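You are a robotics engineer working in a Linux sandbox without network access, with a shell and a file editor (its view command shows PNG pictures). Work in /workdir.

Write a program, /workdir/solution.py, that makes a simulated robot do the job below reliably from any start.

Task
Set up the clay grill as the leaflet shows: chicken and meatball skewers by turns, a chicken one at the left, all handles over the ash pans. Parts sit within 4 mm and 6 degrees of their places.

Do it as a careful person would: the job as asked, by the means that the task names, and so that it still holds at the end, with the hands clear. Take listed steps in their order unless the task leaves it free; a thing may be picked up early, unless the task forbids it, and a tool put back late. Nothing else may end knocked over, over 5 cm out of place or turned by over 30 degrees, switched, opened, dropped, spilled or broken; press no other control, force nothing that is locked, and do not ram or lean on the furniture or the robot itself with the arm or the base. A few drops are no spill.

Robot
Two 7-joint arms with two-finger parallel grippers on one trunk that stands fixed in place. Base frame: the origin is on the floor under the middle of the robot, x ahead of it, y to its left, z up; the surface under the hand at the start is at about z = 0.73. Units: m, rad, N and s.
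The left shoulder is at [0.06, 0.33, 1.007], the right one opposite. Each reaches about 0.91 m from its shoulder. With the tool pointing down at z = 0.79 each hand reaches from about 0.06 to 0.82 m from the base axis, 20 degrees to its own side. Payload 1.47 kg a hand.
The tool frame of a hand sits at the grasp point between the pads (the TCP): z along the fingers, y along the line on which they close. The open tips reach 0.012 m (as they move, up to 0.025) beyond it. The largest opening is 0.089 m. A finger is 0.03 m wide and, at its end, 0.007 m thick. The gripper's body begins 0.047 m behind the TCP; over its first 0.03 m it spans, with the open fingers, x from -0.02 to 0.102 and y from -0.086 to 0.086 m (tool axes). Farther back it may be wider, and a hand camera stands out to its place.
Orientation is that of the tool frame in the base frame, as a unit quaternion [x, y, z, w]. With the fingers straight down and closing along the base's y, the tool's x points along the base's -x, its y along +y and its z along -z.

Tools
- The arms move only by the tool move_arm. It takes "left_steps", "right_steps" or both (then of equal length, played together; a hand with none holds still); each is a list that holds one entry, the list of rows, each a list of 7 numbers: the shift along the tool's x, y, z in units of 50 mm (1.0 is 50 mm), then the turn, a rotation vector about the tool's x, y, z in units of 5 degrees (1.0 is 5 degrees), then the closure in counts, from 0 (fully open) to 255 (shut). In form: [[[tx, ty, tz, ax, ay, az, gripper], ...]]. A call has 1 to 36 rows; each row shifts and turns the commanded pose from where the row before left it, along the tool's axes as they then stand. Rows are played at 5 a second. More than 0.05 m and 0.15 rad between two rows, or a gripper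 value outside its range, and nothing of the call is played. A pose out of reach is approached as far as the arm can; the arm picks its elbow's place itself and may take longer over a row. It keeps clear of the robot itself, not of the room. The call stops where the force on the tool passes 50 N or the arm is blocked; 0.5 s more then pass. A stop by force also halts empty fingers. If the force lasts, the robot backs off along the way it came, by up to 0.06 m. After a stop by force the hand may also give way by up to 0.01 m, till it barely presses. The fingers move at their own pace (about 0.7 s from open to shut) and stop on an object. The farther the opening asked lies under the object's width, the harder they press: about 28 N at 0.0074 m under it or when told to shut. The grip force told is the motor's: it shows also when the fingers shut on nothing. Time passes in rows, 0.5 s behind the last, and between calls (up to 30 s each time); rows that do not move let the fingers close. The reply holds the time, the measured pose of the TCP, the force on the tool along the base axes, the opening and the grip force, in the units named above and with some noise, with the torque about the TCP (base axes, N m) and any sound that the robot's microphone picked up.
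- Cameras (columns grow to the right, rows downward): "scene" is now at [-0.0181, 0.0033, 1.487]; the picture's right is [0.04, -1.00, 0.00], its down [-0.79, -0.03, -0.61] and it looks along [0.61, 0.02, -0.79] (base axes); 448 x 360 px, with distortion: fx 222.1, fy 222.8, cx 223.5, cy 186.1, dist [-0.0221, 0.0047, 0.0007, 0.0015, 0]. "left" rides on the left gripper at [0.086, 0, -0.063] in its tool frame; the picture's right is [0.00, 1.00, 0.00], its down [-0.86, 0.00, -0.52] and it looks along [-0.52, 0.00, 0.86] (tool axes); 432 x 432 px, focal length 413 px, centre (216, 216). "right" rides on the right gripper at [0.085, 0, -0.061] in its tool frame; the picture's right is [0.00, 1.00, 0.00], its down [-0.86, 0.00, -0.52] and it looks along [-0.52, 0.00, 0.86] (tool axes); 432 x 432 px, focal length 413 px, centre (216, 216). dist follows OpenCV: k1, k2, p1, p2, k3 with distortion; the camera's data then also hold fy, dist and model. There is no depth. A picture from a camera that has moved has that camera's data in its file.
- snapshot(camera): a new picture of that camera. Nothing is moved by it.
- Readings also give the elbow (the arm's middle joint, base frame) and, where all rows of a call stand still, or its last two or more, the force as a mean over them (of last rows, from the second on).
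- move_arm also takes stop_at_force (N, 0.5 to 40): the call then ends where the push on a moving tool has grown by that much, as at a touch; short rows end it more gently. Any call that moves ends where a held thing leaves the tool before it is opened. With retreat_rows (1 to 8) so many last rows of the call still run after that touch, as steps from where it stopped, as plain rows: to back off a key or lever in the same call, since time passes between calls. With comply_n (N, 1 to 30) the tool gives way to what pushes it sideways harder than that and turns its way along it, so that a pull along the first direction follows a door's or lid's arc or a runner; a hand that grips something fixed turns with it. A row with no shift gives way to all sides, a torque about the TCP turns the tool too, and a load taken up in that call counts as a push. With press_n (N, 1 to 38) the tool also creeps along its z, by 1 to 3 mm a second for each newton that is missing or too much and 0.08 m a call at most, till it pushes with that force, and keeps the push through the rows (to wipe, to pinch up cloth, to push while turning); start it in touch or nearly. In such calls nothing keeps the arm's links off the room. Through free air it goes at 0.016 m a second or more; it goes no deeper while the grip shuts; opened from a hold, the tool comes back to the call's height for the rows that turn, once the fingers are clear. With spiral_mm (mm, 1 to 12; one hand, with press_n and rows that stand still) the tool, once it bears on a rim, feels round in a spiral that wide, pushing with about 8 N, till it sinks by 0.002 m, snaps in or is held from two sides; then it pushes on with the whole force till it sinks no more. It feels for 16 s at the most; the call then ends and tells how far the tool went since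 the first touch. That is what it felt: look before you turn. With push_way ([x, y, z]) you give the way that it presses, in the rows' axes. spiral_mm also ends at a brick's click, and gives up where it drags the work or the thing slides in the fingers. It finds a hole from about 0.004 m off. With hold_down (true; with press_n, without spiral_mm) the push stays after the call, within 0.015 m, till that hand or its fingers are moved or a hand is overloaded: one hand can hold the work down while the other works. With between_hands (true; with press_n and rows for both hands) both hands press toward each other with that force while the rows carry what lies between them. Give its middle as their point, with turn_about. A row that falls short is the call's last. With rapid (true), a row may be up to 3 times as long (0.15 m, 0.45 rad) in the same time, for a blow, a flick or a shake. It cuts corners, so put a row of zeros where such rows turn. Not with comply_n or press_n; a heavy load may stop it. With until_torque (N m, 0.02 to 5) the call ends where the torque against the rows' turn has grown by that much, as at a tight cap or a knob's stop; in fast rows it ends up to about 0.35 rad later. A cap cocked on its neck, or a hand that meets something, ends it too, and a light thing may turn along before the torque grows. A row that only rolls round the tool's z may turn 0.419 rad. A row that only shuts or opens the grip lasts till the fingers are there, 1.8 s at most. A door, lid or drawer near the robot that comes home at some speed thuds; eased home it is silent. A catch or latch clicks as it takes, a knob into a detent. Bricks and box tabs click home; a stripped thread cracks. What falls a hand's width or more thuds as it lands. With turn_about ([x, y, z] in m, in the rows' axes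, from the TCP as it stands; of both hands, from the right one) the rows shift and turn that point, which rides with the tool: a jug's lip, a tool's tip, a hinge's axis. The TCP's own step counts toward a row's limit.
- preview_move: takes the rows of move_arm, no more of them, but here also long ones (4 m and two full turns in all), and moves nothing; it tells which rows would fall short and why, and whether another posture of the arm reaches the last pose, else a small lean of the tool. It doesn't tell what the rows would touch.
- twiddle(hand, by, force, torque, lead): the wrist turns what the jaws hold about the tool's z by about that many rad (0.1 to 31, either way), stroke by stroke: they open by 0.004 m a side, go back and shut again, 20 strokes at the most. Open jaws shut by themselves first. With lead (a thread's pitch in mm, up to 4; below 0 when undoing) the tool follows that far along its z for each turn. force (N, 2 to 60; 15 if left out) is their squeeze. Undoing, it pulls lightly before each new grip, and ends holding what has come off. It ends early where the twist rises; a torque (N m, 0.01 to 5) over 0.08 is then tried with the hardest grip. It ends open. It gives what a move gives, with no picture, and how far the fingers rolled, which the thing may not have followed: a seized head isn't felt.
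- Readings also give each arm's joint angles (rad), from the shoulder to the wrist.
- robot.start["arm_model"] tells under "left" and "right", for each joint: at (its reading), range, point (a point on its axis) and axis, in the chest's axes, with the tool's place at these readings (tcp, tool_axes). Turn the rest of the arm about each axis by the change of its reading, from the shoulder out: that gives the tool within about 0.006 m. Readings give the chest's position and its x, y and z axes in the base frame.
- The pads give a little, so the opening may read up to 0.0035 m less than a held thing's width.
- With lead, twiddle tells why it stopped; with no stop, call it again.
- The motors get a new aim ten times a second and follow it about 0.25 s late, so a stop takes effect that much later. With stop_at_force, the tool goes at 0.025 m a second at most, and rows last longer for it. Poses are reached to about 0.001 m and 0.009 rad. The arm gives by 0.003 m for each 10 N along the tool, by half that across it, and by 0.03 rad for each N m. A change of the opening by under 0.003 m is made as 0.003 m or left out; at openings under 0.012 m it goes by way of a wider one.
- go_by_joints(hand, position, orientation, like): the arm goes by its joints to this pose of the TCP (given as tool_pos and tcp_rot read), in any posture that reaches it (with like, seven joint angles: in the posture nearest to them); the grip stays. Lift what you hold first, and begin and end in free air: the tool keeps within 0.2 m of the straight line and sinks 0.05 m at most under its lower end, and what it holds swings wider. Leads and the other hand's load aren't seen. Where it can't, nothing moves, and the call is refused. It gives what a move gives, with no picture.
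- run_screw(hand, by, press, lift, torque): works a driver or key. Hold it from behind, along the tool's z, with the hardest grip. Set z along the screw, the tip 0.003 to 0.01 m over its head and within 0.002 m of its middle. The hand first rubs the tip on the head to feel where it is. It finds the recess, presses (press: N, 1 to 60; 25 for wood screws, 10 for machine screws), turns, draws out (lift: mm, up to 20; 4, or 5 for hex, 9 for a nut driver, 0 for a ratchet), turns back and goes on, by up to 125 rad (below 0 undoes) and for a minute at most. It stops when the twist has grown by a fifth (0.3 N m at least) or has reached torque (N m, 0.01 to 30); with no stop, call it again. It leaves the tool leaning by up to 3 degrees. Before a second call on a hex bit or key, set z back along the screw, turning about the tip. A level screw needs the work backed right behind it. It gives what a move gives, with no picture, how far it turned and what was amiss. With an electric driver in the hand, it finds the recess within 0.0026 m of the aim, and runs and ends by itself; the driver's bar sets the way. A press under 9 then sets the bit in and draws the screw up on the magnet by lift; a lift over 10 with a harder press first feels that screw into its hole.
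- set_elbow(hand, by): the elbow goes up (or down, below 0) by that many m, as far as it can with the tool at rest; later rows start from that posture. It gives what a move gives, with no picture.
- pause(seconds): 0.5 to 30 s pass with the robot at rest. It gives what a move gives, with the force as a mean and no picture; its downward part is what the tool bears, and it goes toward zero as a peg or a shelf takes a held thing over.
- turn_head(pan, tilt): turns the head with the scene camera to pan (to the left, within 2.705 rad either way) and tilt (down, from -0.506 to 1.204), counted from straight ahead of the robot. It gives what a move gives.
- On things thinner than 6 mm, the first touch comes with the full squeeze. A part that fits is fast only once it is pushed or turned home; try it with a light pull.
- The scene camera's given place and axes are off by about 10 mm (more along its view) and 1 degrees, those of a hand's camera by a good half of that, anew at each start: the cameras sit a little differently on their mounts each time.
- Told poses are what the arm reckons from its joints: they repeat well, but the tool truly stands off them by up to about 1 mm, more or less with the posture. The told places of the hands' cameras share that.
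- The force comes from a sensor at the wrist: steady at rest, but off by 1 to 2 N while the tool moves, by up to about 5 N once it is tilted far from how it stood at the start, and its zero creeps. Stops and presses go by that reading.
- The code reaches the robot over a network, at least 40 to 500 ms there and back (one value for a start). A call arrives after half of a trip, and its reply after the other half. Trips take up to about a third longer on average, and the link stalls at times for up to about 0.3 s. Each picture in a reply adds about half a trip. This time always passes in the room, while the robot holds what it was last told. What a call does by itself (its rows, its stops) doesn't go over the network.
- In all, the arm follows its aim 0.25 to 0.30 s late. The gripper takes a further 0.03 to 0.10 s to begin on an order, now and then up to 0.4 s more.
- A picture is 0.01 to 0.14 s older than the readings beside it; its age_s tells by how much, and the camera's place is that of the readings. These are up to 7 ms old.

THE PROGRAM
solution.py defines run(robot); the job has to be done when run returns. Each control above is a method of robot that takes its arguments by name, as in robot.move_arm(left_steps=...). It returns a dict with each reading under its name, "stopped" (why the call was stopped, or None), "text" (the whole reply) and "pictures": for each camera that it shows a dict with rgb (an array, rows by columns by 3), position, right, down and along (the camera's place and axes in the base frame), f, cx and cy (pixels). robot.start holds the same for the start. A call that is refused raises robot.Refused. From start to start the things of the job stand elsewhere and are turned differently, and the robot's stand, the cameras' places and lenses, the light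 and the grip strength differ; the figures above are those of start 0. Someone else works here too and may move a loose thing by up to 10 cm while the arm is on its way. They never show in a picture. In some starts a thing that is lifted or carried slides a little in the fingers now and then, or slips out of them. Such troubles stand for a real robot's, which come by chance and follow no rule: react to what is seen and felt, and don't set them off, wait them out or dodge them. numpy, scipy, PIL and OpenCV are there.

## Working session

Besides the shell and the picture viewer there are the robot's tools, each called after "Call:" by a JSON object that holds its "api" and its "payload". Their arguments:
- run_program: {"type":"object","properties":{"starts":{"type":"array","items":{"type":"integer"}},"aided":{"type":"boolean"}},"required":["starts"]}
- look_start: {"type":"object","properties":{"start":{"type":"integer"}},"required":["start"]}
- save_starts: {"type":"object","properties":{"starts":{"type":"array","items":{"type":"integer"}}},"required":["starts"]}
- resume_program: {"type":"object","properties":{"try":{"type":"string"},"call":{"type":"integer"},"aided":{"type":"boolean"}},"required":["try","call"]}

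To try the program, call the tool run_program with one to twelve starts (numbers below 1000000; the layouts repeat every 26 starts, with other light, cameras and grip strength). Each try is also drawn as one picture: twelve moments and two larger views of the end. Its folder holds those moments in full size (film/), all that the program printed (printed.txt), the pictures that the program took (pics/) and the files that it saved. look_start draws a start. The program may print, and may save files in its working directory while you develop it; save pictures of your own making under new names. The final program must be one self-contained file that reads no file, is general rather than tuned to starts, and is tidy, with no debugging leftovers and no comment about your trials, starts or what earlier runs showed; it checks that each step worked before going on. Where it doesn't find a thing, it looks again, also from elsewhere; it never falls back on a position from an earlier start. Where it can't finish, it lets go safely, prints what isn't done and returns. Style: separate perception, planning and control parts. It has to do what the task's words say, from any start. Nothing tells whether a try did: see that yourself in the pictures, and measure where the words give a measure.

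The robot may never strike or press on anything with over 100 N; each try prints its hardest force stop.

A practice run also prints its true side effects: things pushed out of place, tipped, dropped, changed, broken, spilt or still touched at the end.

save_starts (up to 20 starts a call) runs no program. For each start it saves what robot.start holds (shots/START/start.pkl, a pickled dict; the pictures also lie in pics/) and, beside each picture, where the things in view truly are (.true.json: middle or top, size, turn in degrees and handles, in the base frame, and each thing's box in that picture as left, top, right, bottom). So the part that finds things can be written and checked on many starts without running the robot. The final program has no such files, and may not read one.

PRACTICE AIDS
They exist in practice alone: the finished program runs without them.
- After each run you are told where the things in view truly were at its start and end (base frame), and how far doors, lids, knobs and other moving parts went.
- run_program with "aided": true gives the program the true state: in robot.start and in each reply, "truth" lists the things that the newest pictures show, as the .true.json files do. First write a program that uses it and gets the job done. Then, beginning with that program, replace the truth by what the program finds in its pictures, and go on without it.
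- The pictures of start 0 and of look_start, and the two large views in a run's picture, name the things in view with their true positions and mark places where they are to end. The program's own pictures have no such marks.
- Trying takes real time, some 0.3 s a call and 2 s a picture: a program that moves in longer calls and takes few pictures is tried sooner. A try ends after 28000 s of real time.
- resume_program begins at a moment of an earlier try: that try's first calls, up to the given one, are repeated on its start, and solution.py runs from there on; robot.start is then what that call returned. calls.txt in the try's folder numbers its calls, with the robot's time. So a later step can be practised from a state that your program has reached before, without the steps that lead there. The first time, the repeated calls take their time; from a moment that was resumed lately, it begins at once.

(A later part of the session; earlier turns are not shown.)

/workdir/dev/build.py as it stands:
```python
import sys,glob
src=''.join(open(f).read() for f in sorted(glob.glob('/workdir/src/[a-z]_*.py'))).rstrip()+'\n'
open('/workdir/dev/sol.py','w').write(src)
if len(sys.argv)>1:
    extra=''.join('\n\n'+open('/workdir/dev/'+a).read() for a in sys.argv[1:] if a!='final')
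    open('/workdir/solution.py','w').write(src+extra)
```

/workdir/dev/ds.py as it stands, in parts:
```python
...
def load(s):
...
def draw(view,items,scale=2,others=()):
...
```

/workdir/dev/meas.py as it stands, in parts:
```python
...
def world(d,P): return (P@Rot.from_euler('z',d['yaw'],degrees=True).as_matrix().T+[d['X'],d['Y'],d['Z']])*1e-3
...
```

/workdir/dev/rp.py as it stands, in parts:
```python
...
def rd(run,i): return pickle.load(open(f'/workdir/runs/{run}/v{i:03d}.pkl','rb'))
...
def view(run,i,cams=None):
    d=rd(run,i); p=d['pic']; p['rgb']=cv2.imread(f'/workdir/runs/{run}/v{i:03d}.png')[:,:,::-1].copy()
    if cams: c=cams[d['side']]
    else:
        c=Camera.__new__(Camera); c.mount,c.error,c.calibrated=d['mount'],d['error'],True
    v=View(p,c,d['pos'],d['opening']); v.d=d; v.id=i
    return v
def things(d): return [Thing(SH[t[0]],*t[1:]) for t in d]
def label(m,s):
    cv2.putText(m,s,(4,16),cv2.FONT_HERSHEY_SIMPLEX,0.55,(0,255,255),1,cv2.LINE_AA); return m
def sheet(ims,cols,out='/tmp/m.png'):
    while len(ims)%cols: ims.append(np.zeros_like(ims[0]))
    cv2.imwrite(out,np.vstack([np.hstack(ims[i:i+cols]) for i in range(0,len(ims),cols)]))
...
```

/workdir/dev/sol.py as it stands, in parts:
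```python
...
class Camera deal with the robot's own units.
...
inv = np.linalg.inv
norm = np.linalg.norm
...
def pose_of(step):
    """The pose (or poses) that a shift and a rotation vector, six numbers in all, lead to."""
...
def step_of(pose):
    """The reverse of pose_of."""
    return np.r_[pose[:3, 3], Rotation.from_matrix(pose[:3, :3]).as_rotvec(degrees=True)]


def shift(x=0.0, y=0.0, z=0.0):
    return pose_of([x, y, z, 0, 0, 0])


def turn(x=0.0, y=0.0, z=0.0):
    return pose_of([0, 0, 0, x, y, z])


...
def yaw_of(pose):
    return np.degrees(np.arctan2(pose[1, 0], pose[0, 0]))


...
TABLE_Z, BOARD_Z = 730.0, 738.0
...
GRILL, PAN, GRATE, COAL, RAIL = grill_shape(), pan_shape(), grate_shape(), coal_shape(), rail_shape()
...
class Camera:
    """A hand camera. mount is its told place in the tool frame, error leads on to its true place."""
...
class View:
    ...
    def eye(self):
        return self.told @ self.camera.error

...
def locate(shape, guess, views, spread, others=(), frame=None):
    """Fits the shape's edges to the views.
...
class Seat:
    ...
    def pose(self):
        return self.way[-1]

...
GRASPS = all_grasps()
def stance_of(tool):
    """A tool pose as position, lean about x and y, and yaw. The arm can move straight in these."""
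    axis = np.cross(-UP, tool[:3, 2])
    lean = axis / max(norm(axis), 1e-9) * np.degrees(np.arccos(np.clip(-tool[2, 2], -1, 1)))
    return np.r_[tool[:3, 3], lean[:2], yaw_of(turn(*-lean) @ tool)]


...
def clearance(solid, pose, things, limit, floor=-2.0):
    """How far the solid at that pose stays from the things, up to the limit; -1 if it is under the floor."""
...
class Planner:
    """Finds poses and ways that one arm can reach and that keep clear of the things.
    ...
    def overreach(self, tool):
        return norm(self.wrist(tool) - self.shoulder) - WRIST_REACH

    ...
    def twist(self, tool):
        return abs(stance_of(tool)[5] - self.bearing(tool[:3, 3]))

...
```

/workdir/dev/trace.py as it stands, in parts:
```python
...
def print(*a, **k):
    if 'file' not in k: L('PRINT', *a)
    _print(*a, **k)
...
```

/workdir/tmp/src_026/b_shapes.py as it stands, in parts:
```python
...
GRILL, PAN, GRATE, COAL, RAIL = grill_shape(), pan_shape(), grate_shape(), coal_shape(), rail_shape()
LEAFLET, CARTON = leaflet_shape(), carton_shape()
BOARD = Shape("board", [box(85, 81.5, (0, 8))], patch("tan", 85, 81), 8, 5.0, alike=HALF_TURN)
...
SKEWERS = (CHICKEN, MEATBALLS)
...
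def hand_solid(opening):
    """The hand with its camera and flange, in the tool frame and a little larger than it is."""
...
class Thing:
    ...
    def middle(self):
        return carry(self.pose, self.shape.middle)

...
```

```bash
cd /workdir; cat dev/rp.py; cat src/a_geometry.py | head -60; ls shots | tr '\n' ' '
```

```text
# helpers for traced runs
from ds import *
import glob
SH={s.name:s for s in (GRILL,PAN,GRATE,COAL,RAIL,LEAFLET,CARTON,BOARD,MEATBALLS,CHICKEN)}
def rd(run,i): return pickle.load(open(f'/workdir/runs/{run}/v{i:03d}.pkl','rb'))
def cams_of(run):
    cams={}
    for f in sorted(glob.glob(f'/workdir/runs/{run}/v*.pkl'))[:45]:
        d=pickle.load(open(f,'rb')); c=Camera.__new__(Camera); c.mount,c.error,c.calibrated=d['mount'],d['error'],True; cams[d['side']]=c
    return cams
def view(run,i,cams=None):
    d=rd(run,i); p=d['pic']; p['rgb']=cv2.imread(f'/workdir/runs/{run}/v{i:03d}.png')[:,:,::-1].copy()
    if cams: c=cams[d['side']]
    else:
        c=Camera.__new__(Camera); c.mount,c.error,c.calibrated=d['mount'],d['error'],True
    v=View(p,c,d['pos'],d['opening']); v.d=d; v.id=i
    return v
def things(d): return [Thing(SH[t[0]],*t[1:]) for t in d]
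def label(m,s):
    cv2.putText(m,s,(4,16),cv2.FONT_HERSHEY_SIMPLEX,0.55,(0,255,255),1,cv2.LINE_AA); return m
def sheet(ims,cols,out='/tmp/m.png'):
    while len(ims)%cols: ims.append(np.zeros_like(ims[0]))
    cv2.imwrite(out,np.vstack([np.hstack(ims[i:i+cols]) for i in range(0,len(ims),cols)]))
if __name__=='__main__':
    import sys
    run,cols,scale=sys.argv[1],int(sys.argv[2]),float(sys.argv[3]); ims=[]
    for i in map(int,sys.argv[4:]):
        v=view(run,i); f=v.d['fits']
        last={}
        for q in f: last[q['shape']]=q
        m=None
        for q in last.values():
            if m is not None: v.image_keep=v.image
            mm=draw(v,[(SH[q['shape']],q['pose'])],scale,things(q['others']))
            if m is None: m=mm; base=draw(v,[],scale)
            else: ch=(mm!=base).any(2); m[ch]=mm[ch]
        if m is None: m=draw(v,[],scale)
        ims.append(label(m,f'v{i} '+' '.join(k[:7] for k in last)))
    sheet(ims,cols)
"""Sets up a clay grill with two arms, in the order of its leaflet.

Parts of this file: geometry, shapes, perception, planning, control, looking round and the job.
Lengths are in mm, angles in degrees and poses are 4 x 4 matrices; only the class Arm and the
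class Camera deal with the robot's own units.
"""
from dataclasses import dataclass, replace
from functools import cached_property, lru_cache
from itertools import chain, combinations, islice, product

import cv2
import numpy as np
from scipy.optimize import least_squares
from scipy.spatial import ConvexHull
from scipy.spatial.transform import Rotation

# ------------------------------------------------------------------------------------------------
# Geometry
# ------------------------------------------------------------------------------------------------

inv = np.linalg.inv
norm = np.linalg.norm
UP = np.array([0.0, 0.0, 1.0])


def pose_of(step):
    """The pose (or poses) that a shift and a rotation vector, six numbers in all, lead to."""
    step = np.asarray(step, float)
    pose = np.tile(np.eye(4), step.shape[:-1] + (1, 1))
    pose[..., :3, :3] = Rotation.from_rotvec(step[..., 3:], degrees=True).as_matrix()
    pose[..., :3, 3] = step[..., :3]
    return pose


def step_of(pose):
    """The reverse of pose_of."""
    return np.r_[pose[:3, 3], Rotation.from_matrix(pose[:3, :3]).as_rotvec(degrees=True)]


def shift(x=0.0, y=0.0, z=0.0):
    return pose_of([x, y, z, 0, 0, 0])


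def turn(x=0.0, y=0.0, z=0.0):
    return pose_of([0, 0, 0, x, y, z])


def carry(pose, points):
    return points @ pose[:3, :3].T + pose[:3, 3]


def yaw_of(pose):
    return np.degrees(np.arctan2(pose[1, 0], pose[0, 0]))


def upright(pose):
    return pose[2, 2] > 0.7


def between(start, end, share):
0 1 10 11 12 2 3 4 5 6 7 8 9 
```

```bash
cd /workdir; for d in runs/018_* runs/021_* runs/022_* runs/024_* runs/026_*; do echo -n "$(basename $d) "; grep calibrated $d/log.txt | sed -e 's/.*calibrated//' -e 's/array//; s/np.float64//; s/0.0, 0.0, //' | awk '{printf "%s | ", substr($0,1,75)}'; echo; done; python3 - <<'E'
import json,glob
for s in range(13):
    f=glob.glob(f'/workdir/shots/{s}/pics/*scene*.true.json')
    d=json.load(open(f[0]))
    if s==0: print(str(d)[:600])
E
```

```text
018_start78  [0.1 1.7 6.9 0.3 0.5 -0.2] (([625.2, 66.5, 730.1, -2.2]), (0.9384615384615 |  [11.1 3.7 -4.0 0.6 0.0 0.2] (([624.3, 66.2, 729.6, -2.3]), (0.936619718309 | 
018_start79  [-2.4 -3.8 7.9 -0.3 0.3 -0.1] (([609.2, 38.9, 729.9, -3.7]), (0.8924076329 |  [2.1 2.6 0.7 -0.3 0.5 -0.3] (([608.6, 39.4, 729.6, -3.9]), (0.938824470211 | 
018_start80  [2.1 -2.7 0.6 0.2 0.4 -0.3] (([636.8, 53.2, 730.7, 4.3]), (0.9251968503937 |  [-5.0 2.8 -1.5 0.1 -0.1 -0.3] (([637.8, 52.0, 729.9, 4.3]), (0.93298969072 | 
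018_start81  [-7.4 -0.0 0.9 -0.2 0.1 0.1] (([621.3, 61.3, 730.3, 1.7]), (0.885098039215 |  [-3.0 -3.9 10.7 -0.4 -0.2 0.1] (([621.4, 60.4, 729.9, 1.6]), (0.8847719869 | 
018_start82  [-8.4 -1.1 -2.0 0.9 0.7 0.5] (([623.1, 64.5, 728.6, -5.6]), (0.92135273299 |  [1.8 5.8 5.4 0.7 -0.2 -0.3] (([621.9, 65.7, 730.0, -5.5]), (0.926579163248 | 
018_start83  [8.1 -2.4 -10.8 -0.0 0.3 0.3] (([598.6, 62.5, 730.2, 1.2]), (0.94410646387 |  [-7.0 -2.6 -7.2 0.5 -0.6 -0.3] (([599.4, 62.2, 729.8, 1.0]), (0.9022614028 | 
018_start84  [-5.5 -2.6 2.3 -0.3 0.4 -0.3] (([649.4, 50.5, 730.1, -0.1]), (0.9039301310 |  [-0.5 0.8 -5.4 0.0 0.2 -0.3] (([650.5, 50.9, 729.6, 0.1]), (0.947286216321 | 
018_start85  [-4.4 -1.8 8.7 0.0 -0.3 -0.4] (([651.7, 48.0, 729.5, 0.8]), (0.92279708973 |  [3.6 0.5 -0.4 0.1 0.2 0.2] (([650.9, 47.1, 730.2, 0.7]), (0.92737430167597 | 
018_start86  [-2.5 0.7 -6.2 0.1 -0.4 -0.2] (([603.8, 59.4, 729.6, 5.1]), (0.94293585202 |  [1.2 1.8 13.6 -0.3 0.1 0.3] (([603.9, 58.9, 730.2, 5.0]), (0.9316203895565 | 
018_start87  [3.8 1.9 -6.0 -0.1 -0.0 0.2] (([611.5, 44.3, 729.7, 8.6]), (0.904217579818 |  [2.0 3.2 -4.2 -0.1 -0.1 0.1] (([612.3, 44.8, 729.7, 8.5]), (0.934516765285 | 
018_start88  [-2.6 0.6 -6.1 0.3 0.5 -0.1] (([629.5, 51.3, 729.5, -0.2]), (0.90461049284 |  [-0.2 5.6 0.7 -0.1 0.4 -0.4] (([629.6, 51.7, 730.4, -0.4]), (0.91291905151 | 
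018_start89  [-6.9 3.4 -6.8 0.2 -0.4 -0.0] (([648.9, 49.9, 729.8, 4.9]), (0.89032006245 |  [-1.0 -2.9 -5.4 0.1 -0.1 -0.4] (([649.6, 50.3, 729.8, 4.7]), (0.8987094251 | 
021_start104  [-1.1 3.0 -5.3 -0.4 0.4 -0.0] (([624.0, 65.5, 729.8, -2.5]), (0.9376012965 |  [3.5 -1.6 2.0 0.7 -0.6 -0.2] (([624.4, 65.7, 729.9, -2.5]), (0.88420638046 | 
021_start105  [-1.3 -2.5 -4.1 -0.1 0.6 0.1] (([608.2, 39.9, 730.2, -3.6]), (0.9318996415 |  [-2.3 0.1 -2.7 0.1 -0.3 0.0] (([608.2, 40.4, 729.6, -3.5]), (0.88805675995 | 
021_start106  [1.6 2.3 -9.8 0.3 0.0 0.5] (([638.4, 52.3, 729.1, 4.4]), (0.87685691946833 |  [6.4 3.4 2.6 -0.0 -0.2 0.3] (([638.1, 51.7, 729.7, 4.1]), (0.8941459502806 | 
021_start107  [-4.3 -4.3 -6.0 0.1 0.6 0.1] (([621.6, 61.3, 729.6, 1.7]), (0.936170212765 |  [5.7 -5.4 3.5 -0.1 0.4 -0.3] (([621.7, 60.9, 730.4, 1.6]), (0.899009900990 | 
021_start108  [-6.6 -0.2 -2.4 -0.5 0.3 -0.5] (([621.9, 65.8, 729.7, -5.8]), (0.929050059 |  [2.2 3.1 4.8 -0.2 -0.3 0.6] (([621.8, 66.3, 729.7, -5.3]), (0.922825643119 | 
021_start109  [-2.5 0.2 -10.4 -0.3 -0.5 -0.2] (([599.7, 62.3, 730.0, 0.9]), (0.926195028 |  [0.4 -2.8 12.5 -0.0 0.2 -0.2] (([600.6, 62.3, 730.1, 0.7]), (0.92815854665 | 
021_start110  [1.0 6.5 5.2 0.2 -0.2 -0.1] (([649.5, 50.1, 730.0, 0.0]), (0.9231401561857 |  [2.9 -0.7 -1.6 0.3 -0.3 0.1] (([649.3, 49.6, 729.9, -0.0]), (0.92092840283 | 
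021_start111  [1.3 -3.2 8.1 0.0 0.2 -0.1] (([651.0, 48.9, 729.8, 0.9]), (0.8945660989456 |  [2.9 -0.2 -3.3 0.2 0.5 0.5] (([652.2, 49.2, 729.9, 1.1]), (0.9343811394891 | 
021_start112  [1.8 -1.7 2.2 0.4 -0.0 0.2] (([604.6, 60.0, 729.7, 5.2]), (0.9185770750988 |  [1.1 4.2 -7.9 -0.3 0.1 0.0] (([604.1, 59.4, 729.6, 5.0]), (0.9542406311637 | 
021_start113  [-4.6 3.6 -5.7 -0.1 -0.2 -0.0] (([611.6, 44.7, 729.8, 8.7]), (0.9267036450 |  [-0.0 -4.1 3.5 -0.1 0.3 0.1] (([611.7, 44.1, 730.4, 8.6]), (0.924603174603 | 
021_start114  [0.4 3.2 0.2 -0.3 0.0 0.3] (([628.0, 51.9, 730.9, -0.0]), (0.9223500410846 |  [1.4 0.2 15.6 0.4 0.1 -0.3] (([629.2, 51.4, 730.1, -0.2]), (0.927212572373 | 
021_start116  [-4.6 3.5 3.2 0.1 0.3 0.2] (([616.3, 39.9, 730.0, -2.3]), (0.9554114308877 |  [-3.9 1.4 -0.5 0.2 -0.3 -0.5] (([616.5, 40.2, 729.7, -2.4]), (0.9151803408 | 
022_start130  [1.0 -2.0 1.6 -0.0 -0.1 0.4] (([624.5, 65.6, 729.7, -2.3]), (0.93089753772 |  [5.9 -3.9 -2.5 0.3 0.7 0.1] (([624.9, 66.0, 730.1, -2.5]), (0.923344947735 | 
022_start139  [4.3 -1.9 3.6 -0.7 -0.1 -0.0] (([612.4, 44.1, 730.3, 8.5]), (0.89687870406 |  [0.4 1.5 4.7 0.2 0.0 0.6] (([612.2, 43.0, 729.6, 8.5]), (0.906411788132218 | 
022_start140  [0.9 0.8 -2.5 0.3 0.1 0.0] (([628.4, 52.0, 729.0, -0.0]), (0.8923749007148 |  [-0.3 -0.7 -4.4 0.1 0.0 0.5] (([629.6, 51.4, 729.7, -0.1]), (0.91866404715 | 
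022_start166  [-3.5 2.5 -6.2 0.4 -0.2 -0.1] (([629.2, 50.4, 729.7, -0.1]), (0.9201859744 |  [-3.6 -1.2 -2.5 0.6 -0.0 0.6] (([629.6, 50.9, 729.9, -0.0]), (0.9313840155 | 
024_start39  [-0.7 -2.5 6.3 -0.3 0.3 0.0] (([638.5, 36.0, 730.2, -0.2]), (0.92351046698 |  [-0.0 0.4 0.4 -0.1 -0.5 -0.2] (([637.8, 36.8, 729.7, -0.1]), (0.9268389662 | 
024_start40  [-7.5 1.8 -14.7 0.5 0.8 -0.1] (([604.7, 54.7, 729.7, 2.5]), (0.94142259414 |  [-7.9 0.9 -13.3 0.7 0.2 0.2] (([604.7, 54.8, 729.8, 2.4]), (0.910334346504 | 
024_start41  [-2.2 -4.9 -7.7 -0.0 0.1 -0.6] (([601.9, 38.6, 729.2, -4.2]), (0.921486020 |  [-3.6 0.8 -7.5 0.6 0.5 -0.0] (([601.2, 37.9, 729.0, -4.3]), (0.90642129992 | 
024_start42  [-9.2 3.5 -0.6 -0.0 -0.1 0.1] (([631.1, 41.7, 729.6, -2.0]), (0.9118002416 |  [-5.2 0.5 -11.6 0.1 -0.2 -0.4] (([631.0, 43.7, 730.0, -2.0]), (0.931570762 | 
024_start43  [-1.8 1.3 2.9 0.4 -0.0 0.4] (([631.8, 34.1, 730.3, -3.7]), (0.953218712514 |  [1.7 -1.0 -4.5 0.7 0.3 -0.3] (([632.0, 33.4, 729.7, -4.0]), (0.90352220520 | 
024_start44  [4.4 -2.0 0.1 0.1 0.3 0.1] (([625.8, 53.4, 730.0, -3.0]), (0.9108910891089 |  [2.3 -2.9 -2.1 0.1 -0.1 0.0] (([626.3, 54.1, 729.6, -3.0]), (0.89496290511 | 
024_start45  [0.2 5.3 10.0 0.6 -0.6 -0.0] (([621.5, 62.2, 729.4, 5.2]), (0.956594323873 |  [2.6 -6.5 -1.3 -0.3 -0.6 -0.6] (([621.4, 61.1, 729.9, 4.8]), (0.958203125) | 
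024_start46  [-3.9 -1.0 -4.6 0.4 0.2 -0.2] (([647.5, 48.6, 729.8, -2.5]), (0.9012539184 |  [0.1 -1.2 -4.8 -0.0 -0.5 0.0] (([647.6, 48.4, 730.2, -2.5]), (0.8743126472 | 
024_start47  [-4.7 0.5 -16.8 -0.1 0.1 0.1] (([604.6, 30.2, 729.2, -2.7]), (0.9424460431 |  [-1.4 -6.8 -4.1 -0.5 -0.1 -0.1] (([603.8, 31.5, 730.0, -2.7]), (0.92079969 | 
024_start48  [3.5 1.5 -2.6 0.1 0.8 0.1] (([614.4, 58.5, 729.7, 1.4]), (0.92148266241530 |  [7.7 1.9 -8.2 -0.5 0.8 -0.2] (([614.1, 57.5, 729.9, 1.1]), (0.957254901960 | 
024_start49  [-4.1 3.4 -4.1 0.6 0.5 0.6] (([614.3, 39.1, 729.7, 1.7]), (0.9548180727708 |  [5.3 -0.5 1.1 -0.4 0.7 -0.2] (([613.2, 38.4, 729.9, 1.4]), (0.919699367088 | 
024_start50  [-2.5 2.5 5.4 0.2 -0.2 0.5] (([622.4, 29.9, 730.1, 1.7]), (0.8863356585966 |  [-0.9 5.8 -2.1 -0.0 -0.0 0.1] (([621.9, 30.8, 729.6, 1.7]), (0.94660778803 | 
026_start65  [-1.3 3.0 14.9 0.1 -0.2 0.0] (([638.9, 36.6, 730.4, -0.0]), (0.94088466308 |  [1.7 1.7 -0.9 0.6 0.5 -0.0] (([638.3, 36.6, 729.6, -0.2]), (0.915369261477 | 
026_start66  [1.7 1.5 -12.8 -0.6 0.2 -0.1] (([604.8, 54.3, 729.0, 2.4]), (0.89712732919 |  [-0.0 3.8 -8.1 0.5 0.0 0.2] (([604.0, 56.0, 729.8, 2.8]), (0.9341842840047 | 
026_start67  [-4.1 1.4 5.1 -0.2 -0.1 -0.2] (([601.8, 37.9, 730.1, -4.4]), (0.8612693246 |  [-2.8 5.0 -6.4 0.1 0.5 -0.1] (([601.6, 39.1, 729.4, -4.3]), (0.90344018764 | 
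026_start68  [6.7 -0.5 -1.2 0.1 -0.1 0.5] (([632.4, 42.1, 729.9, -1.8]), (0.94665109034 |  [-7.1 -1.0 8.6 -0.1 0.1 -0.1] (([631.2, 41.7, 730.1, -2.1]), (0.9469666532 | 
026_start69  [-2.7 -2.8 11.3 -0.1 0.2 0.1] (([631.5, 33.8, 730.1, -3.8]), (0.9239885574 |  [2.8 -0.2 7.2 0.0 -0.0 0.1] (([631.7, 33.4, 729.9, -3.8]), (0.892813641900 | 
026_start70  [-0.6 2.6 -1.0 0.8 0.2 -0.3] (([625.1, 54.9, 729.7, -3.0]), (0.94017432646 |  [0.4 -1.5 -9.9 -0.1 -0.6 -0.1] (([626.1, 54.9, 730.2, -2.9]), (0.948658109 | 
026_start71  [-1.9 6.2 4.2 0.1 0.1 -0.5] (([622.5, 60.5, 729.4, 5.0]), (0.9304207119741 |  [-2.6 0.9 6.7 -0.1 -0.3 0.1] (([622.2, 61.6, 730.1, 5.3]), (0.926332926332 | 
026_start72  [-4.0 -1.5 5.3 0.1 0.4 0.7] (([647.1, 48.9, 730.1, -2.3]), (0.927419354838 |  [-4.0 -0.2 -7.7 -0.1 -0.3 -0.6] (([647.2, 49.8, 730.2, -2.5]), (0.92427184 | 
026_start73  [-1.1 0.0 5.5 0.1 -0.0 -0.0] (([604.8, 31.4, 729.9, -2.5]), (0.88280616382 |  [2.4 3.6 -16.2 0.1 0.1 -0.6] (([603.4, 31.2, 729.3, -2.7]), (0.90007598784 | 
026_start74  [-0.7 -3.5 -13.8 -0.3 0.0 -0.0] (([615.4, 58.5, 729.6, 1.3]), (0.922670690 |  [-1.5 1.7 6.8 -0.2 0.1 0.2] (([615.7, 58.5, 729.9, 1.4]), (0.9359967386873 | 
026_start75  [-0.7 -0.9 -19.8 0.1 0.0 0.4] (([614.2, 38.8, 729.9, 1.8]), (0.92921348314 |  [-1.8 1.9 3.7 0.1 0.1 -0.1] (([614.2, 39.1, 729.9, 1.6]), (0.9000805801772 | 
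026_start76  [1.8 -5.2 3.4 -0.5 0.5 -0.0] (([622.0, 32.6, 731.8, 2.1]), (0.922585794094 |  [1.6 -4.4 -1.9 -0.3 0.4 0.2] (([622.3, 30.3, 729.4, 1.8]), (0.907650695517 | 
{'time_s': 0.0, 'things': [{'name': 'clay grill', 'centre': [0.624, 0.066, 0.787], 'size': [0.302, 0.152, 0.115], 'yaw': -92.0, 'tilt': 0, 'foot_top_z': [0.73, 0.845], 'box': [170, 137, 248, 187]}, {'name': 'ash pan', 'centre': [0.572, 0.506, 0.742], 'size': [0.09, 0.151, 0.025], 'yaw': -111.0, 'tilt': 0, 'foot_top_z': [0.73, 0.755], 'box': [91, 160, 127, 190]}, {'name': 'fire grate', 'centre': [0.763, 0.502, 0.74], 'size': [0.119, 0.103, 0.02], 'yaw': -96.0, 'tilt': 0, 'foot_top_z': [0.73, 0.75], 'box': [108, 136, 140, 155]}, {'name': 'charcoal stick', 'centre': [0.754, 0.285, 0.744], 'size':
```

```bash
cd /workdir/dev; python3 build.py; sed -n 1,45p ../runs/026_start76/log.txt | grep -v ' mv ' | cut -c1-170; cat ds.py | head -50
```

```text
[  1    3.4]     go_by_joints 
[  2    6.8]     go_by_joints 
[  5   10.0]   view 1 l [458.7 419.4 1051.5 0.2 -30.8 -0.4] aimerr [0.0 -0.0 0.0] J 0.11 -0.66 -0.34 2.55 -0.15 0.69 -0.13
[  8   14.0]   view 2 l [757.9 419.2 1051.8 -0.1 -31.2 0.3] aimerr [-0.0 -0.2 0.1] J 0.18 0.43 -0.40 1.48 0.36 0.75 -0.34
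[ 11   17.7]   view 3 l [747.1 130.1 1050.8 0.0 -31.2 -0.3] aimerr [-0.1 -0.0 -0.1] J 0.67 0.50 -0.45 1.40 0.07 0.77 0.27
[ 14   21.5]   view 4 l [458.6 130.5 1052.1 0.0 -30.8 -0.0] aimerr [0.1 0.0 0.1] J 0.93 -0.46 -0.31 2.38 -0.61 0.84 0.95
[ 16   25.9]     go_by_joints 
[ 19   29.1]   view 5 r [459.0 -421.6 1051.5 0.0 -31.1 0.1] aimerr [-0.0 -0.0 -0.0] J 0.14 -0.67 -0.37 2.56 -0.18 0.69 -0.11
[ 22   33.0]   view 6 r [759.4 -422.5 1050.7 -0.1 -31.1 0.1] aimerr [0.0 -0.1 -0.1] J 0.20 0.44 -0.45 1.46 0.39 0.76 -0.37
[ 25   36.8]   view 7 r [750.2 -131.0 1051.7 -0.2 -31.0 -0.4] aimerr [0.1 -0.0 0.0] J 0.69 0.52 -0.51 1.37 0.12 0.79 0.26
[ 28   40.5]   view 8 r [460.2 -132.0 1052.2 0.3 -30.9 0.0] aimerr [0.1 -0.0 0.1] J 1.00 -0.47 -0.38 2.38 -0.65 0.85 0.97
[ 31   45.6]   view 9 r [547.7 33.9 1021.6 -0.1 -40.1 -0.1] aimerr [-0.1 -0.0 -0.1] J 1.01 0.13 -0.27 1.95 -0.73 0.66 1.25
[ 34   50.7]   view 10 r [596.8 50.8 975.1 8.2 -12.5 79.9] aimerr [0.0 -0.1 0.1] J 0.61 0.45 0.01 1.50 -0.02 0.93 -0.77
[ 37   55.7]   view 11 r [632.5 18.1 975.5 6.6 -9.8 0.3] aimerr [-0.0 0.1 -0.0] J 0.69 0.55 -0.20 1.34 0.14 1.06 0.46
[ 40   60.7]   view 12 r [595.3 -22.2 964.4 8.1 -12.8 -79.9] aimerr [-0.0 -0.0 0.0] J 0.93 0.34 -0.47 1.73 0.23 0.85 1.77
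[ 40   60.7] calibrated [1.8 -5.2 3.4 -0.5 0.5 -0.0] (array([622.0, 32.6, 731.8, 0.0, 0.0, 2.1]), np.float64(0.922585794094174))
[ 42   66.9]     go_by_joints 
[ 45   71.3]   view 13 l [550.0 32.9 1026.2 -0.3 -39.9 0.3] aimerr [0.1 0.1 0.2] J 0.17 -0.02 0.46 2.11 -0.74 0.58 1.17
[ 48   76.2]   view 14 l [596.5 85.8 967.1 -6.9 -13.4 79.9] aimerr [0.0 -0.0 0.0] J 0.10 0.23 0.35 1.85 -0.09 0.81 1.88
[ 51   81.2]   view 15 l [632.2 47.4 978.3 -5.7 -10.7 0.2] aimerr [-0.0 0.0 0.0] J 0.06 0.45 0.50 1.52 -0.26 1.01 0.61
[ 54   86.1]   view 16 l [595.1 14.1 976.0 -6.8 -13.3 -80.1] aimerr [0.0 0.0 0.1] J -0.08 0.41 0.74 1.68 -0.37 0.92 -0.63
[ 54   86.1] calibrated [1.6 -4.4 -1.9 -0.3 0.4 0.2] (array([622.3, 30.3, 729.4, 0.0, 0.0, 1.8]), np.float64(0.9076506955177743))
[ 54   86.1]   thing grill [622.3 30.3 729.4 0.0 0.0 1.8]
[ 54   86.1]   thing leaflet [834.4 102.8 730.0 0.0 0.0 1.2]
[ 54   86.1]   thing board [600.9 -231.3 730.0 0.0 0.0 -2.4]
[ 54   86.1]   thing board [610.9 328.9 730.0 0.0 0.0 -3.3]
[ 54   86.1]   thing carton [932.0 -375.4 730.0 0.0 0.0 -5.7]
import json,cv2,pickle,time,numpy as np
import sol
from sol import *
np.set_printoptions(precision=2,suppress=True,linewidth=200)
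def pic(base):
    j=json.load(open(base+'.json')); j['rgb']=cv2.imread(base+'.png')[:,:,::-1].copy(); return j
def toolpose(r,side):
    T=shift(*np.array(r[side+'_tool_pos'])*1000); T[:3,:3]=Rotation.from_quat(r[side+'_tcp_rot']).as_matrix(); return T
def load(s):
    st=pickle.load(open(f'/workdir/shots/{s}/start.pkl','rb'))
    cams={a:Camera(st['pictures'][a],toolpose(st,a)) for a in('left','right')}
    V={};truth={}
    for a in cams:
        for n in 's0 s1 s2 s3 c0 c1 c2 c3'.split():
            p=pic(f'/workdir/runs/006_start{s}/v_{a}_{n}'); V[a,n]=View(p,cams[a],np.array(p['tool'][0])*1e3,88.8)
            for t in p['truth']: truth[tuple(t['centre'])]=t
    return cams,V,list(truth.values())
def draw(view,items,scale=2,others=()):
    m=cv2.resize((255*(view.image[:,:,::-1]/255.).clip(0,1)**0.75).astype(np.uint8),None,fx=scale,fy=scale,interpolation=cv2.INTER_CUBIC)
    for shape,pose in items:
        pts,n=view.outline(shape,pose,others)
        if not len(pts): continue
        px=view.project(carry(pose,pts)); miss,st=view.nearest_edges(px,n,1.5)
        for q,e,s in zip(px,miss,st):
            cv2.circle(m,tuple(np.round(((q+.5)*scale-.5)*16).astype(int)),int(9*scale),(0,255,0) if abs(e)<1.2 and s>FAINT_EDGE else (0,0,255),-1,cv2.LINE_AA,4)
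    return m

OFF={'ash pan':50.5,'chicken skewer':-14,'meatball skewer':-14}
def terr(thing,truth):
    c=carry(thing.pose,np.array([OFF.get(thing.shape.name,0),0,0]))
    ts=[t for t in truth if t['name'].endswith(thing.shape.name)]
    if not ts: return None
    t=min(ts,key=lambda t:norm(np.array(t['centre'][:2])*1e3-c[:2]))
    per=360/len(thing.shape.alike)
    return np.r_[c[:2]-np.array(t['centre'][:2])*1e3,(yaw_of(thing.pose)-t['yaw']-90+per/2)%per-per/2]
```

```bash
cd /workdir/dev; cat > t40.py <<'E'
from rp import *
import sys
run='026_start76'
d=rd(run,9); print([(n,step_of(p)) for n,p,_ in d['things']])
c=Camera.__new__(Camera); c.mount,c.error,c.calibrated=d['mount'],np.eye(4),False
views=[view(run,i,{'right':c}) for i in (9,10,11,12)]
grill=d['things'][0][1]
rim=shift(z=100)
for spread in ((6, 6, 4, 0.6, 0.6, 1.0), (1, 1, 1, 0.3, 0.3, 0.3),(1, 1, 1, 0.3, 0.3, 0.3),(1, 1, 1, 0.3, 0.3, 0.3)):
    fits=[(v,locate(GRILL,grill,[v],spread)) for v in views]
    for v,f in fits: print(v.id,step_of(f.pose),round(f.match,2),round(f.weakest,2),f.points)
    sightings = [(view.told, inv(view.eye) @ fit.pose @ rim) for view, fit in fits if fit.match > 0.35]
    def misfit(unknown):
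        error, back = pose_of(unknown[:6]), inv(shift(*unknown[6:9]) @ turn(z=unknown[9]) @ rim)
        gaps = [step_of(back @ told @ error @ seen) / [0.4, 0.4, 0.5, 0.2, 0.2, 0.1] for told, seen in sightings]
        return np.r_[np.ravel(gaps), unknown[:6] / [5, 5, 5, 0.6, 0.6, 0.6], unknown[8] - TABLE_Z]
    start = np.r_[step_of(c.error), grill[:3, 3], yaw_of(grill)]
    u = least_squares(misfit, start, loss="soft_l1", f_scale=2.0).x
    print('->',u); print(misfit(u)[:24].reshape(4,6))
    c.error, grill = pose_of(u[:6]), shift(*u[6:9]) @ turn(z=u[9]); c.calibrated=True
sheet([label(draw(v,[(GRILL,grill)],1.5),f'v{v.id}') for v in views],2)
E
python3 t40.py
```

```text
[('grill', array([620.5 ,  35.11, 730.  ,   0.  ,   0.  ,   1.94])), ('leaflet', array([831.94, 107.56, 730.  ,   0.  ,   0.  ,   1.35]))]
9 [620.19  37.96 734.5    0.58  -0.46   2.07] 0.92 0.88 671
10 [616.6   32.99 734.8    0.69   0.26   1.96] 0.93 0.84 620
11 [621.32  37.04 736.35   0.52  -0.71   1.8 ] 0.9 0.86 513
12 [625.48  33.08 737.13  -0.19  -0.49   1.61] 0.98 0.97 617
-> [  1.9   -5.19   3.33  -0.53   0.51  -0.04 622.02  32.53 731.58   2.06]
[[ 0.84 -0.31  0.04  0.4   0.37 -0.37]
 [-0.02 -0.05 -0.18  0.23 -0.38  0.09]
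 [-0.58  0.37  0.31  0.27 -1.03  0.2 ]
 [-0.2  -0.01  0.47  0.92 -0.27  0.07]]
9 [622.26  32.57 731.61   0.1    0.05   2.03] 0.9 0.86 736
10 [622.12  32.6  731.51   0.05  -0.06   2.07] 0.93 0.83 632
11 [622.14  32.79 731.73   0.07  -0.2    2.08] 0.89 0.85 545
12 [622.03  32.83 731.82   0.17  -0.06   2.07] 0.97 0.97 617
-> [  1.83  -5.24   3.36  -0.54   0.52  -0.04 622.03  32.53 731.56   2.07]
[[ 0.81 -0.36  0.04  0.43  0.28 -0.38]
 [-0.03 -0.02 -0.16  0.18 -0.35  0.09]
 [-0.57  0.37  0.28  0.3  -0.98  0.18]
 [-0.17  0.01  0.47  0.88 -0.25  0.11]]
9 [622.26  32.55 731.58   0.09   0.06   2.03] 0.9 0.86 736
10 [622.13  32.59 731.48   0.04  -0.07   2.08] 0.93 0.83 632
11 [622.14  32.79 731.7    0.07  -0.2    2.08] 0.89 0.85 545
12 [622.04  32.85 731.79   0.18  -0.05   2.08] 0.97 0.97 617
-> [  1.82  -5.25   3.36  -0.54   0.52  -0.04 622.03  32.53 731.56   2.07]
[[ 0.81 -0.37  0.04  0.44  0.27 -0.38]
 [-0.04 -0.02 -0.16  0.18 -0.34  0.09]
 [-0.57  0.37  0.28  0.3  -0.98  0.18]
 [-0.16  0.02  0.47  0.88 -0.25  0.11]]
9 [622.26  32.55 731.58   0.09   0.06   2.03] 0.9 0.86 736
10 [622.13  32.59 731.48   0.04  -0.07   2.08] 0.93 0.83 632
11 [622.13  32.79 731.7    0.06  -0.2    2.09] 0.89 0.85 545
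12 [622.04  32.85 731.79   0.18  -0.05   2.08] 0.97 0.97 617
-> [  1.82  -5.25   3.36  -0.54   0.52  -0.04 622.03  32.53 731.56   2.07]
[[ 0.8  -0.37  0.04  0.44  0.27 -0.38]
 [-0.04 -0.02 -0.16  0.18 -0.34  0.09]
 [-0.57  0.37  0.28  0.3  -0.98  0.18]
 [-0.17  0.02  0.47  0.88 -0.26  0.11]]
```

```bash
cd /workdir; for r in 026_start69 026_start76 026_start65 024_start39; do echo == $r; grep -n 'PRINT\|FOUND\|plan.*None' runs/$r/log.txt | cut -c1-200; done
```

```text
== 026_start69
374:[263  492.4] PRINT charcoal stick 6: it is not where it was
381:[269  501.3]   FOUND [('charcoal stick', array([788.5, 18.4, 730.0, 0.0, 0.0, 6.0]))] dropped ['charcoal stick']
382:[269  501.3]   plan 1.0s [788.5 18.4 730.0 0.0 0.0 6.0] None
383:[269  501.3] PRINT shove False 1s (array([790.5, 45.6, 778.1, 30.0, -17.0, 96.0]), array([795.1, 1.8]))
398:[281  529.5]   FOUND [('charcoal stick', array([786.2, -9.5, 730.0, 0.0, 0.0, -21.6]))] dropped ['charcoal stick']
399:[281  529.5]   plan 1.0s [786.2 -9.5 730.0 0.0 0.0 -21.6] None
400:[281  529.5] PRINT shove False 3s (array([790.3, -49.8, 777.9, 30.0, -17.0, 68.4]), array([806.5, -8.9]))
414:[292  555.6]   FOUND [('charcoal stick', array([789.7, 12.8, 730.0, 0.0, 0.0, 4.7]))] dropped ['charcoal stick']
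415:[292  555.6]   plan 1.1s [789.7 12.8 730.0 0.0 0.0 4.7] None
416:[292  555.6] PRINT shove False 2s (array([792.7, 38.9, 776.9, 30.0, -17.0, 4.7]), array([796.3, -4.9]))
430:[303  578.4]   FOUND [('charcoal stick', array([793.1, -20.3, 730.0, 0.0, 0.0, -2.9]))] dropped ['charcoal stick']
488:[344  646.6]   FOUND [('skewer rail', array([459.3, -142.8, 730.0, 0.0, 0.0, 10.3]))] dropped ['skewer rail']
522:[368  685.5]   FOUND [('skewer rail', array([407.2, 149.1, 730.0, 0.0, 0.0, 14.3]))] dropped ['skewer rail']
709:[492  885.1] PRINT The grill is set up.
== 026_start76
383:[266  490.1]   plan 1.7s [765.0 -56.0 730.0 0.0 0.0 11.5] None
384:[266  490.1] PRINT shove False 4s (array([774.3, -26.2, 778.2, 30.0, -8.0, 101.5]), array([783.0, -69.4]))
399:[278  521.7]   FOUND [('charcoal stick', array([763.8, -80.0, 730.0, 0.0, 0.0, -20.3]))] dropped ['charcoal stick']
400:[278  521.7]   plan 1.8s [763.8 -80.0 730.0 0.0 0.0 -20.3] None
401:[278  521.7] PRINT shove False 3s (array([751.8, -124.6, 762.6, 30.0, -0.0, 69.7]), array([767.1, -83.3]))
416:[290  550.0]   FOUND [('charcoal stick', array([772.1, -41.9, 730.0, 0.0, 0.0, -10.8]))] dropped ['charcoal stick']
417:[290  550.0]   plan 1.6s [772.1 -41.9 730.0 0.0 0.0 -10.8] None
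418:[290  550.0] PRINT shove False 4s None
419:[290  550.0] PRINT shove False 2s None
420:[290  550.0] PRINT shove True 6s (array([763.4, -46.8, 788.3, -0.0, -17.0, -10.8]), array([788.2, -83.2]))
434:[301  586.4]   FOUND [('charcoal stick', array([790.9, -57.1, 730.0, 0.0, 0.0, -18.0]))] dropped ['charcoal stick']
492:[342  654.7]   FOUND [('skewer rail', array([473.2, -132.3, 730.0, 0.0, 0.0, 3.5]))] dropped ['skewer rail']
527:[367  695.1]   FOUND [('skewer rail', array([382.2, 85.4, 730.0, 0.0, 0.0, 17.9]))] dropped ['skewer rail']
720:[499  902.6] PRINT The grill is set up.
== 026_start65
128:[ 96  214.6] PRINT right fire grate: it slipped out of the fingers
135:[102  226.6]   FOUND [('fire grate', array([765.3, -408.0, 730.0, 0.0, 0.0, -13.2]))] dropped ['fire grate']
364:[258  566.0]   plan 1.8s [768.4 -81.3 730.0 0.0 0.0 -20.0] None
365:[258  566.0] PRINT shove False 2s None
366:[258  566.0] PRINT shove False 1s None
367:[258  566.0] PRINT shove True 3s (array([776.0, -84.4, 788.4, -0.0, -17.0, -20.0]), array([761.0, -125.7]))
381:[269  602.0]   FOUND [('charcoal stick', array([762.5, -97.0, 730.0, 0.0, 0.0, -20.5]))] dropped ['charcoal stick']
439:[310  689.7]   FOUND [('skewer rail', array([464.0, -147.8, 730.0, 0.0, 0.0, 11.5]))] dropped ['skewer rail']
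474:[335  738.7]   FOUND [('skewer rail', array([397.3, 164.8, 730.0, 0.0, 0.0, 22.6]))] dropped ['skewer rail']
660:[458  976.3] PRINT The grill is set up.
== 024_start39
333:[234  533.1]   plan 1.9s [768.4 -81.8 730.0 0.0 0.0 -20.0] None
334:[234  533.1] PRINT shove False 2s None
335:[234  533.1] PRINT shove False 1s None
336:[234  533.1] PRINT shove True 3s (array([775.9, -84.9, 788.4, -0.0, -17.0, -20.0]), array([760.9, -126.2]))
349:[245  567.5]   FOUND [('charcoal stick', array([757.5, -120.3, 730.0, 0.0, 0.0, -20.4]))] dropped ['charcoal stick']
407:[286  651.8]   FOUND [('skewer rail', array([463.7, -148.2, 730.0, 0.0, 0.0, 11.3]))] dropped ['skewer rail']
442:[311  702.8]   FOUND [('skewer rail', array([397.3, 165.0, 730.0, 0.0, 0.0, 22.7]))] dropped ['skewer rail']
631:[435  951.6] PRINT The grill is set up.
```

```bash
cd /workdir/dev; cat ../src/b_shapes.py | sed -n 60,179p; cat > t41.py <<'E'
from rp import *
import sys
for run,xy in (('026_start65',(768,-81)),('026_start76',(765,-56))):
    W=things([(n,p) for n,p in pickle.load(open(f'/workdir/runs/{run}/world.pkl','rb'))])
    c=min((t for t in W if t.shape is COAL),key=lambda t:norm(t.middle[:2]-xy))
    W=[t for t in W if t is c or t.shape in (GRILL,LEAFLET,BOARD,CARTON) or t.shape in SKEWERS or t.shape is RAIL]
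    print(run,step_of(c.pose),[(t.shape.name,step_of(t.pose)) for t in W if t.shape in (GRILL,LEAFLET)])
    pl=Planner(np.array([60,-330,1007.]),W)
    res=[]
    for g,same in product(GRASPS[COAL],COAL.alike):
        tool=c.pose@same@g.approach
        ov=pl.overreach(tool)
        if tool[2,2]>-0.45 or pl.twist(tool)>140: continue
        gap=min(clearance(hand_solid(round(g.span+5)),shift(z=h)@tool,[t for t in W if t is not c],8,floor=1.4) for h in (0,20,45))
        res.append((gap,max(ov,pl.overreach(shift(z=45)@tool)),g.width,stance_of(tool)))
    for r in sorted([r for r in res if r[1]<=0],key=lambda r:-r[0])[:4]: print(' reach ok',round(r[0],1),round(r[1],1),r[2],r[3])
    for r in sorted([r for r in res if r[0]>1.5],key=lambda r:r[1])[:4]: print(' clear ok',round(r[0],1),round(r[1],1),r[2],r[3])
E
python3 t41.py
```

```text
def grate_shape():
    bars = [(11.7, 28.5), (34.7, 45.7), (51.9, 59.5)]
    bodies = [box((-51.5, -40), 59.5, (0, 6)), box((40, 51.5), 59.5, (0, 6)), box(40, 5.5, (0, 6))]
    bodies += mirrored(*(box(40, ys, (0, 6)) for ys in bars), box(45, (17.5, 22.5), (6, 20)))
    return Shape("fire grate", bodies, patch("black", 51.5, 59.5), 6, 3.0, alike=HALF_TURN)


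def coal_shape():
    ring = [(16.5 * np.cos(a), 14.3 + 16.5 * np.sin(a)) for a in np.radians(range(0, 360, 60))]
    prism = np.array([(x, y, z) for x in (-25.7, 25.7) for y, z in ring])
    return Shape("charcoal stick", [prism], patch("black", 26, 17), 18, 2.0, alike=HALF_TURN, tumbles=[turn(y=90)])


NOTCHES = (110, 66, 22, -22, -66, -110)


def rail_shape():
    feet = [140, *(y + side * 3.55 for y in NOTCHES for side in (1, -1)), -140]
    tops = [135.3, *(y + side * 7.85 for y in NOTCHES for side in (1, -1)), -135.3]
    teeth = [np.vstack([box(6, feet[i:i + 2], [14]), box(6, tops[i:i + 2], [22])]) for i in range(0, 14, 2)]
    marks = [("steel", 1, 5, 138)] + [("steel", -0.5, xs, 138) for xs in ((-18, -10), (10, 18))]
    marks += [("steel", -0.15, 6, ys) for ys in ((-155, -143), (143, 155))]
    return Shape("skewer rail", [box(6, 140, (0, 14)), *teeth], marks, 18, 3.0, alike=HALF_TURN,
                 tumbles=[turn(y=90), turn(y=-90)])


SKEWER_AXIS = 8.6


def skewer_shape(name, marks):
    heights = (SKEWER_AXIS - 2, SKEWER_AXIS + 2)
    bodies = [box((-99.6, -70), 4.9, heights), box((-70, 70), 2.05, heights)]
    return Shape(name, bodies, marks, 20, 1.5, lumps=[box(37, 12, (0, 20))], tumbles=[turn(z=180)])


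def leaflet_shape():
    wedge = np.array([(x, y, z) for y in (-210, 210) for x, z in ((0, 0), (185, 0), (148, 257))], float)
    marks = [("steel", 1, (2, 30), 205), ("steel", -0.6, (-20, -4), 205)]
    marks += [("steel", -0.2, (2, 30), ys) for ys in ((-240, -220), (220, 240))]
    return Shape("leaflet", [wedge], marks, 10, 6.0, facing=True)


def carton_shape():
    marks = [("tan", 1, (3, 50), (-180, 0)), ("tan", -0.5, (-25, -4), (-180, 0)), ("tan", -0.5, (3, 50), (8, 30))]
    return Shape("carton", [box((0, 120), (-220, 0), (0, 142))], marks, 0, 6.0, facing=True)


GRILL, PAN, GRATE, COAL, RAIL = grill_shape(), pan_shape(), grate_shape(), coal_shape(), rail_shape()
LEAFLET, CARTON = leaflet_shape(), carton_shape()
BOARD = Shape("board", [box(85, 81.5, (0, 8))], patch("tan", 85, 81), 8, 5.0, alike=HALF_TURN)
MEATBALLS = skewer_shape("meatball skewer", patch("meat", 34, 10))
CHICKEN = skewer_shape("chicken skewer", [("leek", 0.5, (9, 19), 10), ("leek", 0.5, (-19, -9), 10),
                                          ("leek", -0.2, 4, 8), ("leek", -0.2, (25, 35), 8),
                                          ("leek", -0.2, (-35, -25), 8), ("wood", -0.3, 36, 9),
                                          ("leek", -0.3, 30, (15, 24)), ("leek", -0.3, 30, (-24, -15))])
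SKEWERS = (CHICKEN, MEATBALLS)

FULL_OPENING = 88.8


def fingertip(opening):
    """How far the fingertips reach beyond the grasp point; the fingers swing on links."""
    return np.sqrt(55 ** 2 - (opening / 2 - 9) ** 2) - 29.9


def finger_bodies(opening):
    half, tip = opening / 2, fingertip(opening)
    pivot = box(14, (half, half + 17), (tip - 52, tip - 42))
    knuckle = box(7, (half + 28, half + 47 + (FULL_OPENING - opening) / 18), (tip - 82, tip - 71))
    return mirrored(box(15.5, (half, half + 7), (tip - 42, tip)), box(9, (half, half + 14), (tip - 42, tip - 9)),
                    np.vstack([pivot, knuckle]))


@lru_cache(maxsize=None)
def hand_solid(opening):
    """The hand with its camera and flange, in the tool frame and a little larger than it is."""
    def ring(xs, y, z, corner):
        return np.vstack([box(xs, y - corner, [z]), box((xs[0] + corner, xs[1] - corner), y, [z])])

    palm = np.vstack([ring((-22, 31), 46, -45, 6), ring((-25, 33), 55.5, -56, 7), ring((-39, 39), 55, -150, 14)])
    lens = carry(shift(86, 0, -63) @ turn(y=-31), box(16, 16, (-28, 5)))
    stalk = np.vstack([box((80, 100), 6, [-88]), box((30, 44), 6, [-135])])
    flange = np.vstack([ring((-46, 46), 46, z, 22) for z in (-150, -290)])
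    return Solid([*finger_bodies(opening), palm, box((-58.5, -30), 22, (-121, -80.5)), lens, stalk, flange])


@dataclass(eq=False)
class Thing:
    """Something on the table; seat is set once a part is in its place."""
    shape: Shape
    pose: np.ndarray
    seat: object = None

    @property
    def middle(self):
        return carry(self.pose, self.shape.middle)

    @property
    def corners(self):
        return carry(self.pose, self.shape.solid.corners)

    @property
    def top(self):
        return self.corners[:, 2].max()

    @property
    def bottom(self):
        return self.corners[:, 2].min()

    @property
    def yaw(self):
        """Taken from the y axis, which stays level when the thing tumbles."""
        return yaw_of(self.pose @ turn(z=90)) - 90

    @property
    def flat(self):
        """Whether it stands upright on the table or on a board."""
        return self.pose[2, 2] > np.cos(np.radians(4)) and self.pose[2, 3] < BOARD_Z + 4


026_start65 [768.44 -81.28 729.99   0.     0.   -19.96] [('grill', array([638.33,  36.6 , 729.58,   0.  ,   0.  ,  -0.21])), ('leaflet', array([826.27,   0.26, 730.  ,   0.  ,   0.  ,  -0.16]))]
 reach ok -3.7 -19.8 33 [758.57 -82.54 764.12  11.39  -7.06  -5.59]
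 reach ok -4.6 -5.4 33 [758.99 -81.1  765.94   6.76  -5.12   7.72]
 reach ok -5.8 -28.7 33 [759.96 -81.09 767.14   7.53 -11.08   7.41]
 reach ok -6.5 -9.5 33 [758.46 -80.6  765.94   5.44  -6.51  -5.28]
 clear ok 3.0 7.3 33 [767.6  -86.95 765.3   16.89  -0.69 -46.7 ]
 clear ok 5.1 14.0 33 [775.12 -89.68 765.3   16.89  -0.69 -46.7 ]
 clear ok 2.5 17.9 33 [761.38 -84.27 765.3   16.62   3.13 -33.7 ]
 clear ok 1.6 28.7 33 [775.78 -86.11 764.47   5.98  -0.52  -4.96]
026_start76 [765.05 -56.04 729.99   0.     0.    11.47] [('grill', array([622.29,  30.31, 729.45,   0.  ,   0.  ,   1.79])), ('leaflet', array([834.43, 102.83, 730.  ,   0.  ,   0.  ,   1.24]))]
 reach ok 2.7 -0.6 33 [779.92 -55.45 767.14   8.19 -10.61  10.84]
 reach ok 2.1 -6.3 33 [778.03 -57.92 765.3   13.99  -9.49  10.21]
 reach ok 0.0 -0.2 33 [771.59 -60.04 765.3   15.97  -5.55  25.21]
 reach ok 0.0 -12.7 33 [774.64 -59.05 766.4   21.69  -8.23  37.35]
 clear ok 2.1 -6.3 33 [778.03 -57.92 765.3   13.99  -9.49  10.21]
 clear ok 2.7 -0.6 33 [779.92 -55.45 767.14   8.19 -10.61  10.84]
 clear ok 3.0 5.8 33 [781.49 -52.71 768.26   2.39 -11.76  11.47]
 clear ok 4.3 7.1 33 [773.39 -57.12 767.14  12.21  -5.52  38.84]
```

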